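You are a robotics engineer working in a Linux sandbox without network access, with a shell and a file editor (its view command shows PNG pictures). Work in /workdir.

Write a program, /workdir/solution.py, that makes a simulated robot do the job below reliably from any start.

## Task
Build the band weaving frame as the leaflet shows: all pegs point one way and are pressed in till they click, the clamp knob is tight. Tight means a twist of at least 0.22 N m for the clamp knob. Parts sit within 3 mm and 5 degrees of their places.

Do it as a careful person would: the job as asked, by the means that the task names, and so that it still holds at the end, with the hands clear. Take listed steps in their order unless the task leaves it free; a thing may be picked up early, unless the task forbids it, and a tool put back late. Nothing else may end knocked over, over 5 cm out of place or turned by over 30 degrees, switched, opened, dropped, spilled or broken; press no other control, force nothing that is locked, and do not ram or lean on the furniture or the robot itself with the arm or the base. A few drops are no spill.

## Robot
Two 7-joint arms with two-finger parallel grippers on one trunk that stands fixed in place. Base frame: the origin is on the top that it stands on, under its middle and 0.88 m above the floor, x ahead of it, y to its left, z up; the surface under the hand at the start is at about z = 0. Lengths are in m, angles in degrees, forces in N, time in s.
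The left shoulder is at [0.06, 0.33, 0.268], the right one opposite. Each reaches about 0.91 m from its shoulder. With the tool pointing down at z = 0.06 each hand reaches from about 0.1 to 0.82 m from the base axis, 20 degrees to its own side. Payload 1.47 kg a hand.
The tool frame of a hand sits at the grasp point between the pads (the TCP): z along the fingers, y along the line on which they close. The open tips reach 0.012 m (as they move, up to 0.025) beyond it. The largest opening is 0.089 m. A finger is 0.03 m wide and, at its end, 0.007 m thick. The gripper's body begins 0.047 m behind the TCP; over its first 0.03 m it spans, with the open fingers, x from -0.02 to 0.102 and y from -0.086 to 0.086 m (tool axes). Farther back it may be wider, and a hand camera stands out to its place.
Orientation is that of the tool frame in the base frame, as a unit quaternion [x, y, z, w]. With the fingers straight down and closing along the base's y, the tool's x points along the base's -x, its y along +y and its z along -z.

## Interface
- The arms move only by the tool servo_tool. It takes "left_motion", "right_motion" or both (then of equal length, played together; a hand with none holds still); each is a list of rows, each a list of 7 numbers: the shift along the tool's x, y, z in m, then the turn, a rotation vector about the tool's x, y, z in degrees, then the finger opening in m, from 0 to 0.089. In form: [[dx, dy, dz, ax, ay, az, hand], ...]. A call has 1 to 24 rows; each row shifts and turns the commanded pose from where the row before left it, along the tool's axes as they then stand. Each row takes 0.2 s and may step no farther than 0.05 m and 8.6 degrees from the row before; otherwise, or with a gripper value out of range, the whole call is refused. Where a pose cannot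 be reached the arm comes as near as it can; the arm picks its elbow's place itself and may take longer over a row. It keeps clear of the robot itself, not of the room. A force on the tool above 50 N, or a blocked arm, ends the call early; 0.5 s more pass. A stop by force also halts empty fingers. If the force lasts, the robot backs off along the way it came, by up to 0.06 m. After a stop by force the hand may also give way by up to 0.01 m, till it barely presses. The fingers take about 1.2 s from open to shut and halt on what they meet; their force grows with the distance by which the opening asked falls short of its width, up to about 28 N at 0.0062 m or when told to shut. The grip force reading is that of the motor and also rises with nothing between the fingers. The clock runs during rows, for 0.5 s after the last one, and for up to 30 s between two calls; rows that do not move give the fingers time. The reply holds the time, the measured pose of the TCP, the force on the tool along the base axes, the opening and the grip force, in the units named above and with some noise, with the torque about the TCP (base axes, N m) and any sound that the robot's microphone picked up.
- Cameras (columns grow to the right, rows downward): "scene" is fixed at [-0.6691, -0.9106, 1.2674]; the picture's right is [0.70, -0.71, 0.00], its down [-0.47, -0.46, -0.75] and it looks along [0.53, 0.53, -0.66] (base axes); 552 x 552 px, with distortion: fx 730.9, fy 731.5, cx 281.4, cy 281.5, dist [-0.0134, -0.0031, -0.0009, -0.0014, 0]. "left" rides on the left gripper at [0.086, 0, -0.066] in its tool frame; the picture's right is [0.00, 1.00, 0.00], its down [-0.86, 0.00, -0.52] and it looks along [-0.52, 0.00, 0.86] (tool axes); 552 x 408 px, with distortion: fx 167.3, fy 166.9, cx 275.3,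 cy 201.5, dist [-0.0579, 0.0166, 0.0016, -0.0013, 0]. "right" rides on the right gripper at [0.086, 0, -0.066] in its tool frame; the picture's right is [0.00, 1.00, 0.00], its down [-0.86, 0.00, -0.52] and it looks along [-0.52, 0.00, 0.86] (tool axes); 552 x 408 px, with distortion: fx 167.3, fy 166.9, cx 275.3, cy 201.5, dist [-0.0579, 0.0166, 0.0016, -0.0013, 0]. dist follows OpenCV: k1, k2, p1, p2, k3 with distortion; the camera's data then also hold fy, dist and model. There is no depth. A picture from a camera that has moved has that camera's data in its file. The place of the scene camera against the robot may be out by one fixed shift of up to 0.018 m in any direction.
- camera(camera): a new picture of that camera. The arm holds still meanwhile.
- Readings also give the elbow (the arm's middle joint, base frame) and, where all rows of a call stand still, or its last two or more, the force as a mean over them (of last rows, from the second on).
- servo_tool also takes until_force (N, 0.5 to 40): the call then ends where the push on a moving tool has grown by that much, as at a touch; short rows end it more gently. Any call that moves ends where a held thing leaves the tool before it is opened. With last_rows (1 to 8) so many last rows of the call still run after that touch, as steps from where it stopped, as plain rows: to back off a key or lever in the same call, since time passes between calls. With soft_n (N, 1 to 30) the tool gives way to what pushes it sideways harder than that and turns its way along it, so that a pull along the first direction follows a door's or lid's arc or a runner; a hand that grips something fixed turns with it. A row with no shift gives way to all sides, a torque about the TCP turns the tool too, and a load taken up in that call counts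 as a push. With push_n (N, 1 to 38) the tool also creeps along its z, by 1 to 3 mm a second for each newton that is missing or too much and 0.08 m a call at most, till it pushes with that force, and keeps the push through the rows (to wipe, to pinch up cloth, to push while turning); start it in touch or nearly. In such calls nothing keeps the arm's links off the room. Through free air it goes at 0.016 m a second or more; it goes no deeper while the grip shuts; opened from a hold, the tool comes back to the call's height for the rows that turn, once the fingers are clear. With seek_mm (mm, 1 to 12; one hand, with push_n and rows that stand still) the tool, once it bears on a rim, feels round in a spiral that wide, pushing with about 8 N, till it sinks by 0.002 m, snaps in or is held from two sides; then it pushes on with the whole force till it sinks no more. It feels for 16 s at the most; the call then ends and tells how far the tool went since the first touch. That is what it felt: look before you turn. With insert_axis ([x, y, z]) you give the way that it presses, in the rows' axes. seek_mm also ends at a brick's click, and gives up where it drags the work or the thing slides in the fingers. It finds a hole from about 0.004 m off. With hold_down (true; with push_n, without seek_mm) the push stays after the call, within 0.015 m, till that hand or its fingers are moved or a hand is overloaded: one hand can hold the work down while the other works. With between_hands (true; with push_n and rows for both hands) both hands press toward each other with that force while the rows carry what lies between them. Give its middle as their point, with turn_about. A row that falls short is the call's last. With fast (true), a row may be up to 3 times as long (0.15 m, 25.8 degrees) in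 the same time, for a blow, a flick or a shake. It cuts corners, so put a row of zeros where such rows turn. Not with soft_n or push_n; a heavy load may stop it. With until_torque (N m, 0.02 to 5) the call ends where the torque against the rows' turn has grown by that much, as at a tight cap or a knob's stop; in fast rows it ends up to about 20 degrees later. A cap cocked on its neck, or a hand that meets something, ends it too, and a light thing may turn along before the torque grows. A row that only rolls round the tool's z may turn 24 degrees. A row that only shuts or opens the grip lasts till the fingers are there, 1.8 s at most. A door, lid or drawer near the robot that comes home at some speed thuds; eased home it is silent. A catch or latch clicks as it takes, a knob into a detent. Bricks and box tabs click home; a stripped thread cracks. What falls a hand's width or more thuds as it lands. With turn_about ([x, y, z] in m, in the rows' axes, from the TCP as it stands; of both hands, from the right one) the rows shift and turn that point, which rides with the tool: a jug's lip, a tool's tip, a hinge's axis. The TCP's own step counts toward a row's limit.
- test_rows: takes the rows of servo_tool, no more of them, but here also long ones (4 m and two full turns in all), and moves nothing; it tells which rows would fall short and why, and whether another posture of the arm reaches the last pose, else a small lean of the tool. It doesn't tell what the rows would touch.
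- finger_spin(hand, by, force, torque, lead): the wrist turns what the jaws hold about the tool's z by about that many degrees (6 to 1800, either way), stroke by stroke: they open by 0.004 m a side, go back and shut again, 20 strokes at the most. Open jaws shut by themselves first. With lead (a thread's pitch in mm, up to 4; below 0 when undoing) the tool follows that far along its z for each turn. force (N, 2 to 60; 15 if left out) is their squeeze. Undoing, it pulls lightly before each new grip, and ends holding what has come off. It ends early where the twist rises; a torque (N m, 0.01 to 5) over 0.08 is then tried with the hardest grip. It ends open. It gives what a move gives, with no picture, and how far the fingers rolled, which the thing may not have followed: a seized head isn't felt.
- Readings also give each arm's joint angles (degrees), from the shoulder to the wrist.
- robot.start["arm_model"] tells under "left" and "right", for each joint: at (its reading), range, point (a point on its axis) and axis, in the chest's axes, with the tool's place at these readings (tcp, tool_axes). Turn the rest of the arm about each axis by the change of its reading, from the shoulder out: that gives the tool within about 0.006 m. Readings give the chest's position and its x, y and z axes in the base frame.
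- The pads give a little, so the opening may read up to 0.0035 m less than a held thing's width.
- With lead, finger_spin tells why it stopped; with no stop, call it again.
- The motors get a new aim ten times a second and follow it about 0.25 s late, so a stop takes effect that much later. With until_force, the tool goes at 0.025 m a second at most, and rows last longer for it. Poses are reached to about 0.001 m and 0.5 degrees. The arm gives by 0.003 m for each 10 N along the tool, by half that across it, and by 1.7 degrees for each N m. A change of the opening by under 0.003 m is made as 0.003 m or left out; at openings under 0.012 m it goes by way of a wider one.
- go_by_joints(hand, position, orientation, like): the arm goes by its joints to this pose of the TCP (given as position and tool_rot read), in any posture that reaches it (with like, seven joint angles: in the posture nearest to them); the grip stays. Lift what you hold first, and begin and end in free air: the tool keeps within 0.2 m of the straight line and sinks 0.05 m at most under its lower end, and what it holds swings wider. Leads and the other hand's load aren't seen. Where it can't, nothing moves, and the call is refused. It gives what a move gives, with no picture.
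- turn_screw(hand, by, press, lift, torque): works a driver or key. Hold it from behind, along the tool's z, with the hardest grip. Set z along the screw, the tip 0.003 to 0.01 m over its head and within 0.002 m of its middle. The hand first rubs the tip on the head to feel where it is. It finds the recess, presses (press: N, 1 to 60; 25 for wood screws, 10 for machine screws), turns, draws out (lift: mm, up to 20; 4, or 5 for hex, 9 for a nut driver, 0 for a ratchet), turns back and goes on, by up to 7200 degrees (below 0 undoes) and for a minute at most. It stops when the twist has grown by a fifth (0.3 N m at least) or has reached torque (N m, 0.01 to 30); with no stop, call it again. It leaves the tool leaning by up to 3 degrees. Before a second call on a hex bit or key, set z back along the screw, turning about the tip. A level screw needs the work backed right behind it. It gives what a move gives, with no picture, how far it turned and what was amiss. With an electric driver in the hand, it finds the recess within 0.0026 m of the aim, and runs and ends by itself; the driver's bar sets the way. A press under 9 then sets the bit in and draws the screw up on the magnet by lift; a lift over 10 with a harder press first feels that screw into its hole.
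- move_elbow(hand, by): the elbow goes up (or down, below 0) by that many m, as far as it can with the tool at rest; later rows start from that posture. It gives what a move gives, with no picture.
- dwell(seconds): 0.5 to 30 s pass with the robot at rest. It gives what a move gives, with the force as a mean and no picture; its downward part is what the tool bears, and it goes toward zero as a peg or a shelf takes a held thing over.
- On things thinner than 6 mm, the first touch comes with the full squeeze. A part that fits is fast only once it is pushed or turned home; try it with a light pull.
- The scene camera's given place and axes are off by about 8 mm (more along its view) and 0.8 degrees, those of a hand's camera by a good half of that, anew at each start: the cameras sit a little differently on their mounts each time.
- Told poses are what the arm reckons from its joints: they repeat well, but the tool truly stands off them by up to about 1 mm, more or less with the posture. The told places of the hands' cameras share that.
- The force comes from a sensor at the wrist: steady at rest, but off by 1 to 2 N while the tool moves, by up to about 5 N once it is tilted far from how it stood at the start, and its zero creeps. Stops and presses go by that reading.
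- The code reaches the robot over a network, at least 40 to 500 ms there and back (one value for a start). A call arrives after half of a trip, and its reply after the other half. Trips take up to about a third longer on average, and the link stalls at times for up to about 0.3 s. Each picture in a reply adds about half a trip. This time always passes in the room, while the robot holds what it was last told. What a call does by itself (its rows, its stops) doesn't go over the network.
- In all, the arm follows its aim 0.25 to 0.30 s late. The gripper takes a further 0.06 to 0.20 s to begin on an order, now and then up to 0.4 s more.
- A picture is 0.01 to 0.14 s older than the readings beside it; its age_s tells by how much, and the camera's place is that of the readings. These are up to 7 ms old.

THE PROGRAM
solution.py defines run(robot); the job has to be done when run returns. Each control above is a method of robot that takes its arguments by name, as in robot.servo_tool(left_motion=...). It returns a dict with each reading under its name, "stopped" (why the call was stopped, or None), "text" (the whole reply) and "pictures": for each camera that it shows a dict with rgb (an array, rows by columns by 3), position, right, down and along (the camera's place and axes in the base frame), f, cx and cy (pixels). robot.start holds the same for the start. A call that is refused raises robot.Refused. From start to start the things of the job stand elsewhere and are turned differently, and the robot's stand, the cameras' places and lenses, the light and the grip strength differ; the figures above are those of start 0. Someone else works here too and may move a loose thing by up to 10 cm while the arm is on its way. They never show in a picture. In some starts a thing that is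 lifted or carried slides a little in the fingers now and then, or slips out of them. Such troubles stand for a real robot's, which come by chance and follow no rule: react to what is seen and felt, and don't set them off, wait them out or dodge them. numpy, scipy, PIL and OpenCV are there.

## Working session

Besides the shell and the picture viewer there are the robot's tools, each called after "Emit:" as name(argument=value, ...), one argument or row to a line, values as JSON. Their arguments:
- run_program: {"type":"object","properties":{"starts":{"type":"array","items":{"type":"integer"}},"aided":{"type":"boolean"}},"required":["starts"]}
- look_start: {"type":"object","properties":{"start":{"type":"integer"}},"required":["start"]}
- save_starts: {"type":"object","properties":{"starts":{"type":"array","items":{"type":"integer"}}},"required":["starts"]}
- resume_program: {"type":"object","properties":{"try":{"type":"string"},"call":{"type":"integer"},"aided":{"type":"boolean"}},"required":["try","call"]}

Start 0 reads:
time_s: 0.0
left_position: [0.4202, 0.4091, 0.333]
left_tool_rot: [-0.001, 1.0, -0.001, 0.0]
left_ft_force: [0.1, 0.0, -0.1]
left_wrist_torque: [0.0, 0.01, 0.0]
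left_width: 0.0888
left_grip_force: 0.1
left_joint angles: [-36.8, -22.9, 19.6, 120.7, 7.6, 81.1, 160.3]
left_elbow: [0.0162, 0.2751, 0.5571]
right_position: [0.4954, -0.0756, 0.3468]
right_tool_rot: [0.0, 1.0, 0.0, 0.0]
right_ft_force: [0.1, -0.1, 0.0]
right_wrist_torque: [0.01, 0.01, 0.0]
right_width: 0.0888
right_grip_force: 0.1
right_joint angles: [7.1, 5.8, 24.8, 91.2, -2.4, 83.6, -148.0]
right_elbow: [0.134, -0.2989, 0.5551]
chest position: [0.0, 0.0001, 0.2681]
chest axes: [[1.0, 0.0, 0.0], [0.0, 1.0, 0.0], [0.0, 0.0, 1.0]]
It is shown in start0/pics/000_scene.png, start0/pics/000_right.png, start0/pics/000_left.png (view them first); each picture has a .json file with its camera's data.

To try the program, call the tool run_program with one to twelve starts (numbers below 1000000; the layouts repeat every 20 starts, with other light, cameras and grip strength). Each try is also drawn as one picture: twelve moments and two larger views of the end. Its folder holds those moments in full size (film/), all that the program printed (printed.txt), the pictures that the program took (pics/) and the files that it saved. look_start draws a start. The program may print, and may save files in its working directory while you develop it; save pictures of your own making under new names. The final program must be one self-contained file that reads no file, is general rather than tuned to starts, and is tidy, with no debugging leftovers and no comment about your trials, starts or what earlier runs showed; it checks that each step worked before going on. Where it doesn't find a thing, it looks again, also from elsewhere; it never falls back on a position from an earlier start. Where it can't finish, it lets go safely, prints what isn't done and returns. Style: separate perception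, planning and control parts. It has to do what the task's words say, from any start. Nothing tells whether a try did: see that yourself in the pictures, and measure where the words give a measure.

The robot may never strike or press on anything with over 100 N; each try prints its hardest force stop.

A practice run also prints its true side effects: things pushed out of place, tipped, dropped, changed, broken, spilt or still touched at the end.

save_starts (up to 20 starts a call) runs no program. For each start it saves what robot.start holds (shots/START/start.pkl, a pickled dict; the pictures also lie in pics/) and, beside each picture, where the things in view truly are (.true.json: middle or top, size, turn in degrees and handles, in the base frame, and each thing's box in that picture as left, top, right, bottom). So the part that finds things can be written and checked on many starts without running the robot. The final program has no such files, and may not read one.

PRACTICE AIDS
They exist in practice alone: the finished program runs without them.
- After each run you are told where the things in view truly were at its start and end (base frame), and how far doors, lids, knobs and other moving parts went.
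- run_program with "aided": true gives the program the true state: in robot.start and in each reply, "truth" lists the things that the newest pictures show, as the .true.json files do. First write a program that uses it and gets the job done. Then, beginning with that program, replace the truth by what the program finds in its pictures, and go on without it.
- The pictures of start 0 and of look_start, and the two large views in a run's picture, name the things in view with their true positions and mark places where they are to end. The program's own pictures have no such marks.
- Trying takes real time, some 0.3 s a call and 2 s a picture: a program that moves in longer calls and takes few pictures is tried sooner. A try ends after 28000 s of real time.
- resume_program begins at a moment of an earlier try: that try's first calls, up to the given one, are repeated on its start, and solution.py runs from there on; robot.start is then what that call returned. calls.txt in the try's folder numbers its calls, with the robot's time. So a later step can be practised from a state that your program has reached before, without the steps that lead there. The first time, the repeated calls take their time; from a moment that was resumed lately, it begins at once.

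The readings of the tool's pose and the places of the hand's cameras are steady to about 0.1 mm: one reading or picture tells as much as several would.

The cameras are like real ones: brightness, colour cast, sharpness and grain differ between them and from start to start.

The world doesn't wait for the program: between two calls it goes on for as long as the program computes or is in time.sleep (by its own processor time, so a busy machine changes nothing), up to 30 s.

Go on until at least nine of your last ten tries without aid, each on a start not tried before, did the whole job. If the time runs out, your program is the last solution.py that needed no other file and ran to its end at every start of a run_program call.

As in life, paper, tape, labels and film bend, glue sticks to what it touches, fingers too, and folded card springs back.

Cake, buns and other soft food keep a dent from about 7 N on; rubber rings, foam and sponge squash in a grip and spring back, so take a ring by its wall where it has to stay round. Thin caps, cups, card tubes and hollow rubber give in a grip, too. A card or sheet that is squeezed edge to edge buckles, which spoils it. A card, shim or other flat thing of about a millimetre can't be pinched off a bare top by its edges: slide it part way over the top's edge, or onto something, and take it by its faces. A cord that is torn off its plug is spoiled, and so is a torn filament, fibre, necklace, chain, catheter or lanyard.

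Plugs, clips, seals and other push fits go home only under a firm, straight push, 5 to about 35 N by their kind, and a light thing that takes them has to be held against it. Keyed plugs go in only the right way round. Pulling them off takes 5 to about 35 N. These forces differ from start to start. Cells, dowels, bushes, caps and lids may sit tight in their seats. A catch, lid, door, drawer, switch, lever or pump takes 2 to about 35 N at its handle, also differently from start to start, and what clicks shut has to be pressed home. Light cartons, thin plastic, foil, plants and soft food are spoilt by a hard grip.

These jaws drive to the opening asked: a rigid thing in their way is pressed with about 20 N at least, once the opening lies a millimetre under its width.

```bash
cd /workdir; ls -laR . | head -50; cat start0/pics/*.json
```

```text
.:
total 16
drwxr-xr-x  4 agent agent 4096 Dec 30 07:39 .
drwxr-xr-x 22 root  root  4096 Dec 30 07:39 ..
drwxr-xr-x  2 agent agent 4096 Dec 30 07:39 pics
drwxr-xr-x  3 agent agent 4096 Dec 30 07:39 start0

./pics:
total 8
drwxr-xr-x 2 agent agent 4096 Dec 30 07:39 .
drwxr-xr-x 4 agent agent 4096 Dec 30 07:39 ..

./start0:
total 12
drwxr-xr-x 3 agent agent 4096 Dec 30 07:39 .
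drwxr-xr-x 4 agent agent 4096 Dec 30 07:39 ..
drwxr-xr-x 2 agent agent 4096 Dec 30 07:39 pics

./start0/pics:
total 1156
drwxr-xr-x 2 agent agent   4096 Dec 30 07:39 .
drwxr-xr-x 3 agent agent   4096 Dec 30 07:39 ..
-rw-r--r-- 1 agent agent    276 Jan  1  1970 000_left.json
-rw-r--r-- 1 agent agent 360980 Jan  1  1970 000_left.png
-rw-r--r-- 1 agent agent    276 Jan  1  1970 000_right.json
-rw-r--r-- 1 agent agent 342371 Jan  1  1970 000_right.png
-rw-r--r-- 1 agent agent    281 Jan  1  1970 000_scene.json
-rw-r--r-- 1 agent agent 452004 Jan  1  1970 000_scene.png
{"position": [0.3346, 0.4093, 0.3999], "right": [-0.0006, 1.0, -0.0019], "down": [0.8567, 0.0015, 0.5158], "along": [0.5158, -0.0014, -0.8567], "f": 167.3, "cx": 275.3, "cy": 201.5, "fy": 166.9, "dist": [-0.0579, 0.0166, 0.0016, -0.0013, 0], "model": "radial", "age_s": 0.046}{"position": [0.4087, -0.0755, 0.4131], "right": [0.0006, 1.0, -0.0015], "down": [0.8567, 0.0003, 0.5157], "along": [0.5157, -0.0016, -0.8567], "f": 167.3, "cx": 275.3, "cy": 201.5, "fy": 166.9, "dist": [-0.0579, 0.0166, 0.0016, -0.0013, 0], "model": "radial", "age_s": 0.036}{"position": [-0.6691, -0.9106, 1.2674], "right": [0.7029, -0.7113, 0.0], "down": [-0.4697, -0.4642, -0.7509], "along": [0.5341, 0.5278, -0.6604], "f": 730.9, "cx": 281.4, "cy": 281.5, "fy": 731.5, "dist": [-0.0134, -0.0031, -0.0009, -0.0014, 0], "model": "radial", "age_s": 0.109}
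```

View /workdir/start0/pics/000_scene.png

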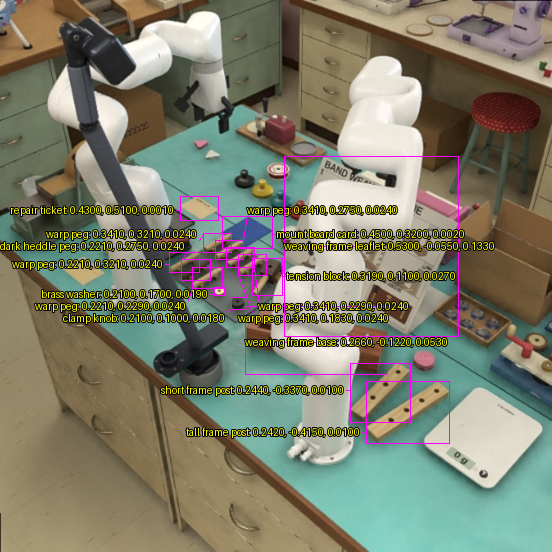

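View /workdir/start0/pics/000_right.png

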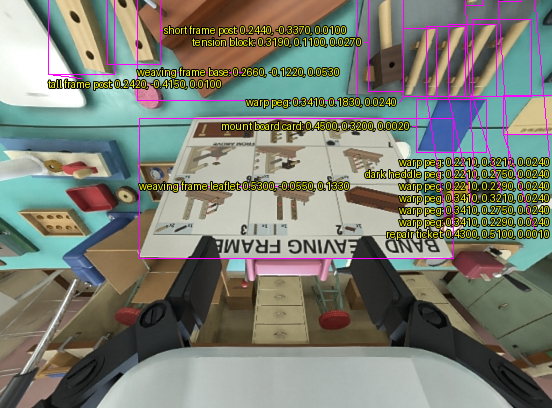

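View /workdir/start0/pics/000_left.png

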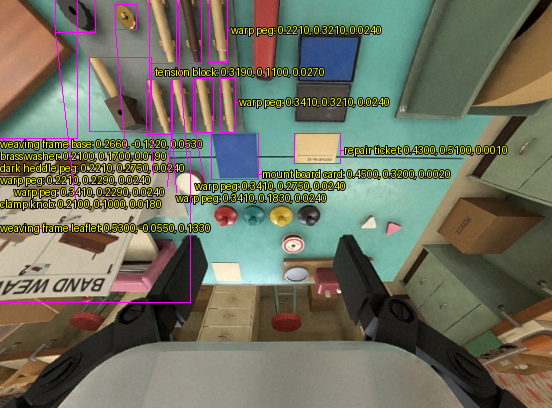

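Emit:
save_starts(
  starts=[0,1,2,3,4,5,6,7,8,9,10,11,12,13,14,15,16,17,18,19],
)

```text
shots/0: start.pkl, pics/000_scene.true.json, pics/000_right.true.json, pics/000_left.true.json
shots/1: start.pkl, pics/000_scene.true.json, pics/000_right.true.json, pics/000_left.true.json
shots/2: start.pkl, pics/000_scene.true.json, pics/000_right.true.json, pics/000_left.true.json
shots/3: start.pkl, pics/000_scene.true.json, pics/000_right.true.json, pics/000_left.true.json
shots/4: start.pkl, pics/000_scene.true.json, pics/000_right.true.json, pics/000_left.true.json
shots/5: start.pkl, pics/000_scene.true.json, pics/000_right.true.json, pics/000_left.true.json
shots/6: start.pkl, pics/000_scene.true.json, pics/000_right.true.json, pics/000_left.true.json
shots/7: start.pkl, pics/000_scene.true.json, pics/000_right.true.json, pics/000_left.true.json
shots/8: start.pkl, pics/000_scene.true.json, pics/000_right.true.json, pics/000_left.true.json
shots/9: start.pkl, pics/000_scene.true.json, pics/000_right.true.json, pics/000_left.true.json
shots/10: start.pkl, pics/000_scene.true.json, pics/000_right.true.json, pics/000_left.true.json
shots/11: start.pkl, pics/000_scene.true.json, pics/000_right.true.json, pics/000_left.true.json
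shots/12: start.pkl, pics/000_scene.true.json, pics/000_right.true.json, pics/000_left.true.json
shots/13: start.pkl, pics/000_scene.true.json, pics/000_right.true.json, pics/000_left.true.json
shots/14: start.pkl, pics/000_scene.true.json, pics/000_right.true.json, pics/000_left.true.json
shots/15: start.pkl, pics/000_scene.true.json, pics/000_right.true.json, pics/000_left.true.json
shots/16: start.pkl, pics/000_scene.true.json, pics/000_right.true.json, pics/000_left.true.json
shots/17: start.pkl, pics/000_scene.true.json, pics/000_right.true.json, pics/000_left.true.json
shots/18: start.pkl, pics/000_scene.true.json, pics/000_right.true.json, pics/000_left.true.json
shots/19: start.pkl, pics/000_scene.true.json, pics/000_right.true.json, pics/000_left.true.json
```

```bash
cd /workdir; ls; nproc; free -g; python3 -c "import numpy, scipy, cv2, PIL; print(numpy.__version__, scipy.__version__, cv2.__version__, PIL.__version__)"; python3 --version; pip list 2>/dev/null
```

```text
pics
shots
start0
2
               total        used        free      shared  buff/cache   available
Mem:               3           0           3           0           0           3
Swap:              0           0           0
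2.3.5 1.16.1 4.12.0 12.3.0
Python 3.13.15
```

```bash
cd /workdir; ls shots/0 shots/0/pics; cat shots/0/pics/000_scene.true.json; echo; python3 -c "
import pickle
s=pickle.load(open('shots/0/start.pkl','rb'))
for k,v in s.items():
    if k=='pictures':
        for c,p in v.items(): print(c,{a:(b if a!='rgb' else b.shape) for a,b in p.items()})
    else: print(k,':',v)
"
```

```text
shots/0:
pics
start.pkl

shots/0/pics:
000_left.json
000_left.png
000_left.true.json
000_right.json
000_right.png
000_right.true.json
000_scene.json
000_scene.png
000_scene.true.json
{"time_s": 0.0, "things": [{"name": "weaving frame base", "centre": [0.266, -0.122, 0.053], "size": [0.32, 0.13, 0.106], "yaw": 118.0, "tilt": 0, "foot_top_z": [0.0, 0.106], "box": [245, 306, 387, 374]}, {"name": "short frame post", "centre": [0.244, -0.337, 0.01], "size": [0.036, 0.18, 0.02], "yaw": -86.0, "tilt": 0, "foot_top_z": [0.0, 0.02], "box": [350, 363, 410, 422]}, {"name": "tall frame post", "centre": [0.242, -0.415, 0.01], "size": [0.036, 0.215, 0.02], "yaw": -99.0, "tilt": 0, "foot_top_z": [0.0, 0.02], "box": [366, 381, 449, 443]}, {"name": "tension block", "centre": [0.319, 0.11, 0.027], "size": [0.036, 0.116, 0.038], "yaw": -74.0, "tilt": 10, "foot_top_z": [-0.003, 0.056], "box": [252, 258, 282, 295]}, {"name": "brass washer", "centre": [0.21, 0.17, 0.019], "size": [0.026, 0.026, 0.003], "yaw": -90.0, "tilt": 0, "foot_top_z": [0.017, 0.02], "box": [214, 287, 224, 295]}, {"name": "warp peg", "centre": [0.221, 0.321, 0.024], "size": [0.016, 0.016, 0.094], "yaw": -90.0, "tilt": 90, "foot_top_z": [0.015, 0.033], "box": [169, 252, 199, 272]}, {"name": "dark heddle peg", "centre": [0.221, 0.275, 0.024], "size": [0.016, 0.016, 0.094], "yaw": -90.0, "tilt": 90, "foot_top_z": [0.015, 0.033], "box": [181, 259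, 210, 280]}, {"name": "warp peg", "centre": [0.221, 0.229, 0.024], "size": [0.016, 0.016, 0.094], "yaw": -90.0, "tilt": 90, "foot_top_z": [0.015, 0.033], "box": [192, 267, 222, 288]}, {"name": "warp peg", "centre": [0.341, 0.321, 0.024], "size": [0.016, 0.016, 0.094], "yaw": -90.0, "tilt": 90, "foot_top_z": [0.015, 0.033], "box": [203, 233, 231, 252]}, {"name": "warp peg", "centre": [0.341, 0.275, 0.024], "size": [0.016, 0.016, 0.094], "yaw": -90.0, "tilt": 90, "foot_top_z": [0.015, 0.033], "box": [215, 240, 243, 259]}, {"name": "warp peg", "centre": [0.341, 0.229, 0.024], "size": [0.016, 0.016, 0.094], "yaw": -90.0, "tilt": 90, "foot_top_z": [0.015, 0.033], "box": [226, 247, 254, 267]}, {"name": "warp peg", "centre": [0.341, 0.183, 0.024], "size": [0.016, 0.016, 0.094], "yaw": -90.0, "tilt": 90, "foot_top_z": [0.015, 0.033], "box": [238, 254, 266, 275]}, {"name": "clamp knob", "centre": [0.21, 0.1, 0.018], "size": [0.034, 0.034, 0.02], "yaw": -90.0, "tilt": 0, "foot_top_z": [0.008, 0.028], "box": [231, 297, 245, 309]}, {"name": "weaving frame leaflet", "centre": [0.53, -0.055, 0.133], "size": [0.42, 0.193, 0.265], "yaw": -90.0, "tilt": 0, "foot_top_z": [0.0, 0.265], "box": [284, 156, 458, 336]}, {"name": "mount board card", "centre": [0.45, 0.32, 0.002], "size": [0.1, 0.11, 0.003], "yaw": -90.0, "tilt": 0, "foot_top_z": [0.0, 0.003], "box": [222, 216, 272, 248]}, {"name": "repair ticket", "centre": [0.43, 0.51, 0.001], "size": [0.1, 0.07, 0.002], "yaw": -90.0, "tilt": 0, "foot_top_z": [0.0, 0.002], "box": [180, 196, 218, 220]}]}
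stopped : None
text : time_s: 0.0
left_position: [0.4202, 0.4091, 0.333]
left_tool_rot: [-0.001, 1.0, -0.001, 0.0]
left_ft_force: [0.1, 0.0, -0.1]
left_wrist_torque: [0.0, 0.01, 0.0]
left_width: 0.0888
left_grip_force: 0.1
left_joint angles: [-36.8, -22.9, 19.6, 120.7, 7.6, 81.1, 160.3]
left_elbow: [0.0162, 0.2751, 0.5571]
right_position: [0.4954, -0.0756, 0.3468]
right_tool_rot: [0.0, 1.0, 0.0, 0.0]
right_ft_force: [0.1, -0.1, 0.0]
right_wrist_torque: [0.01, 0.01, 0.0]
right_width: 0.0888
right_grip_force: 0.1
right_joint angles: [7.1, 5.8, 24.8, 91.2, -2.4, 83.6, -148.0]
right_elbow: [0.134, -0.2989, 0.5551]
chest position: [0.0, 0.0001, 0.2681]
chest axes: [[1.0, 0.0, 0.0], [0.0, 1.0, 0.0], [0.0, 0.0, 1.0]]
time_s : 0.0
left_position : [0.4202, 0.4091, 0.333]
left_tool_rot : [-0.001, 1.0, -0.001, 0.0]
left_ft_force : [0.1, 0.0, -0.1]
left_wrist_torque : [0.0, 0.01, 0.0]
left_width : 0.0888
left_grip_force : 0.1
left_joint angles : [-36.8, -22.9, 19.6, 120.7, 7.6, 81.1, 160.3]
left_elbow : [0.0162, 0.2751, 0.5571]
right_position : [0.4954, -0.0756, 0.3468]
right_tool_rot : [0.0, 1.0, 0.0, 0.0]
right_ft_force : [0.1, -0.1, 0.0]
right_wrist_torque : [0.01, 0.01, 0.0]
right_width : 0.0888
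right_grip_force : 0.1
right_joint angles : [7.1, 5.8, 24.8, 91.2, -2.4, 83.6, -148.0]
right_elbow : [0.134, -0.2989, 0.5551]
chest position : [0.0, 0.0001, 0.2681]
chest axes : [[1.0, 0.0, 0.0], [0.0, 1.0, 0.0], [0.0, 0.0, 1.0]]
scene {'position': array([-0.6691, -0.9106,  1.2674]), 'right': array([ 0.7029, -0.7113,  0.    ]), 'down': array([-0.4697, -0.4642, -0.7509]), 'along': array([ 0.5341,  0.5278, -0.6604]), 'f': 730.9, 'cx': 281.4, 'cy': 281.5, 'fy': 731.5, 'dist': array([-0.0134, -0.0031, -0.0009, -0.0014,  0.    ]), 'model': 'radial', 'age_s': 0.109, 'rgb': (552, 552, 3)}
right {'position': array([ 0.4087, -0.0755,  0.4131]), 'right': array([ 6.0e-04,  1.0e+00, -1.5e-03]), 'down': array([8.567e-01, 3.000e-04, 5.157e-01]), 'along': array([ 0.5157, -0.0016, -0.8567]), 'f': 167.3, 'cx': 275.3, 'cy': 201.5, 'fy': 166.9, 'dist': array([-0.0579,  0.0166,  0.0016, -0.0013,  0.    ]), 'model': 'radial', 'age_s': 0.036, 'rgb': (408, 552, 3)}
left {'position': array([0.3346, 0.4093, 0.3999]), 'right': array([-6.0e-04,  1.0e+00, -1.9e-03]), 'down': array([0.8567, 0.0015, 0.5158]), 'along': array([ 0.5158, -0.0014, -0.8567]), 'f': 167.3, 'cx': 275.3, 'cy': 201.5, 'fy': 166.9, 'dist': array([-0.0579,  0.0166,  0.0016, -0.0013,  0.    ]), 'model': 'radial', 'age_s': 0.046, 'rgb': (408, 552, 3)}
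arm_model : {'left': {'at': [-36.76, -22.87, 19.63, 120.7, 7.63, 81.09, 160.32], 'range': [[-175.0, 175.0], [-116.0, 118.0], [-175.0, 175.0], [-3.0, 181.0], [-175.0, 175.0], [-95.0, 178.0], [-175.0, 175.0]], 'point': [[0.06, 0.33, 0.0], [0.06, 0.33, 0.0], [-0.0312, 0.2619, 0.27], [0.0158, 0.275, 0.2892], [0.349, 0.3838, 0.3118], [0.349, 0.3838, 0.3118], [0.4204, 0.4094, 0.2147]], 'axis': [[0.0, 0.0, -1.0], [-0.5985, 0.8011, 0.0], [0.3113, 0.2326, -0.9214], [-0.3158, 0.9398, 0.1305], [-0.9296, -0.334, 0.1557], [-0.3382, 0.9411, -0.0007], [0.0006, 0.0009, 1.0]], 'slides': [False, False, False, False, False, False, False], 'tcp': [0.4203, 0.4093, 0.0649], 'tool_axes': [[-1.0, -0.0015, 0.0006], [-0.0015, 1.0, -0.0009], [-0.0006, -0.0009, -1.0]]}, 'right': {'at': [7.09, 5.77, 24.83, 91.16, -2.43, 83.64, -147.96], 'range': [[-175.0, 175.0], [-116.0, 118.0], [-175.0, 175.0], [-3.0, 181.0], [-175.0, 175.0], [-95.0, 178.0], [-175.0, 175.0]], 'point': [[0.06, -0.33, 0.0], [0.06, -0.33, 0.0], [0.0893, -0.3264, 0.2915], [0.1336, -0.2986, 0.2868], [0.431, -0.1161, 0.3255], [0.431, -0.1161, 0.3255], [0.4954, -0.0757, 0.2285]], 'axis': [[0.0, 0.0, 1.0], [-0.1234, 0.9924, 0.0], [0.0998, 0.0124, 0.9949], [-0.5266, 0.8491, 0.0423], [0.842, 0.5278, -0.1114], [-0.5311, 0.8473, 0.0001], [-0.0006, -0.0003, -1.0]], 'slides': [False, False, False, False, False, False, False], 'tcp': [0.4953, -0.0758, 0.0787], 'tool_axes': [[-1.0, -0.0006, 0.0006], [-0.0006, 1.0, -0.0003], [-0.0006, -0.0003, -1.0]]}}
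```

```bash
cd /workdir; python3 -c "
import json,pickle
for i in range(20):
    th={}
    print('---',i)
    s=pickle.load(open(f'shots/{i}/start.pkl','rb'))
    print(' L',s['left_position'],'R',s['right_position'],'chest',s['chest position'], 'sh', s['arm_model']['left']['point'][0], 'scene',s['pictures']['scene']['position'], s['pictures']['left']['f'])
    seen=set()
    for c in ['scene','left','right']:
        for t in json.load(open(f'shots/{i}/pics/000_{c}.true.json'))['things']:
            k=(t['name'],tuple(t['centre']))
            if k in seen: continue
            seen.add(k)
            if i<3 or 'peg' not in t['name'] or 'dark' in t['name']:
              print('  ',t['name'],t['centre'],t['size'],t['yaw'],t['tilt'], [kk for kk in t if kk not in ('name','centre','size','yaw','tilt','foot_top_z','box')])
"
```

```text
--- 0
 L [0.4202, 0.4091, 0.333] R [0.4954, -0.0756, 0.3468] chest [0.0, 0.0001, 0.2681] sh [0.06, 0.33, 0.0] scene [-0.6691 -0.9106  1.2674] 167.3
   weaving frame base [0.266, -0.122, 0.053] [0.32, 0.13, 0.106] 118.0 0 []
   short frame post [0.244, -0.337, 0.01] [0.036, 0.18, 0.02] -86.0 0 []
   tall frame post [0.242, -0.415, 0.01] [0.036, 0.215, 0.02] -99.0 0 []
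   tension block [0.319, 0.11, 0.027] [0.036, 0.116, 0.038] -74.0 10 []
   brass washer [0.21, 0.17, 0.019] [0.026, 0.026, 0.003] -90.0 0 []
   warp peg [0.221, 0.321, 0.024] [0.016, 0.016, 0.094] -90.0 90 []
   dark heddle peg [0.221, 0.275, 0.024] [0.016, 0.016, 0.094] -90.0 90 []
   warp peg [0.221, 0.229, 0.024] [0.016, 0.016, 0.094] -90.0 90 []
   warp peg [0.341, 0.321, 0.024] [0.016, 0.016, 0.094] -90.0 90 []
   warp peg [0.341, 0.275, 0.024] [0.016, 0.016, 0.094] -90.0 90 []
   warp peg [0.341, 0.229, 0.024] [0.016, 0.016, 0.094] -90.0 90 []
   warp peg [0.341, 0.183, 0.024] [0.016, 0.016, 0.094] -90.0 90 []
   clamp knob [0.21, 0.1, 0.018] [0.034, 0.034, 0.02] -90.0 0 []
   weaving frame leaflet [0.53, -0.055, 0.133] [0.42, 0.193, 0.265] -90.0 0 []
   mount board card [0.45, 0.32, 0.002] [0.1, 0.11, 0.003] -90.0 0 []
   repair ticket [0.43, 0.51, 0.001] [0.1, 0.07, 0.002] -90.0 0 []
--- 1
 L [0.4083, 0.4937, 0.3246] R [0.3885, 0.0499, 0.3306] chest [-0.0001, -0.0001, 0.2679] sh [0.06, 0.33, 0.0] scene [-0.0284 -0.0563  1.0763] 167.3
   weaving frame base [0.28, -0.025, 0.053] [0.32, 0.13, 0.106] 82.0 0 []
   short frame post [0.208, -0.236, 0.01] [0.036, 0.18, 0.02] -83.0 0 []
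   tall frame post [0.275, -0.324, 0.01] [0.036, 0.215, 0.02] -81.0 0 []
   tension block [0.314, 0.216, 0.031] [0.036, 0.116, 0.038] -89.0 0 []
   brass washer [0.2, 0.274, 0.019] [0.026, 0.026, 0.003] -89.0 0 []
   warp peg [0.209, 0.425, 0.024] [0.016, 0.016, 0.094] -89.0 90 []
   dark heddle peg [0.209, 0.379, 0.024] [0.016, 0.016, 0.094] -89.0 90 []
   warp peg [0.21, 0.333, 0.024] [0.016, 0.016, 0.094] -89.0 90 []
   warp peg [0.329, 0.427, 0.024] [0.016, 0.016, 0.094] -89.0 90 []
   warp peg [0.329, 0.381, 0.024] [0.016, 0.016, 0.094] -89.0 90 []
   warp peg [0.33, 0.335, 0.024] [0.016, 0.016, 0.094] -89.0 90 []
   warp peg [0.331, 0.289, 0.024] [0.016, 0.016, 0.094] -89.0 90 []
   clamp knob [0.201, 0.204, 0.018] [0.034, 0.034, 0.02] -89.0 0 []
   weaving frame leaflet [0.53, 0.045, 0.133] [0.42, 0.193, 0.265] -90.0 0 []Traceback (most recent call last):
  File "<string>", line 15, in <module>
    print('  ',t['name'],t['centre'],t['size'],t['yaw'],t['tilt'], [kk for kk in t if kk not in ('name','centre','size','yaw','tilt','foot_top_z','box')])
                                     ~^^^^^^^^
KeyError: 'size'
```

```bash
cd /workdir; mkdir -p tmp; python3 -c "
from PIL import Image
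for c,n in (('scene',(552,552)),('right',(552,408)),('left',(552,408))):
  for k in range(2):
    W=Image.new('RGB',(n[0]*3,n[1]*2))
    for j in range(6):
        W.paste(Image.open(f'shots/{k*6+j}/pics/000_{c}.png'),(n[0]*(j%3),n[1]*(j//3)))
    W.save(f'tmp/m_{c}{k}.png')
"
```

```text
(no output)
```

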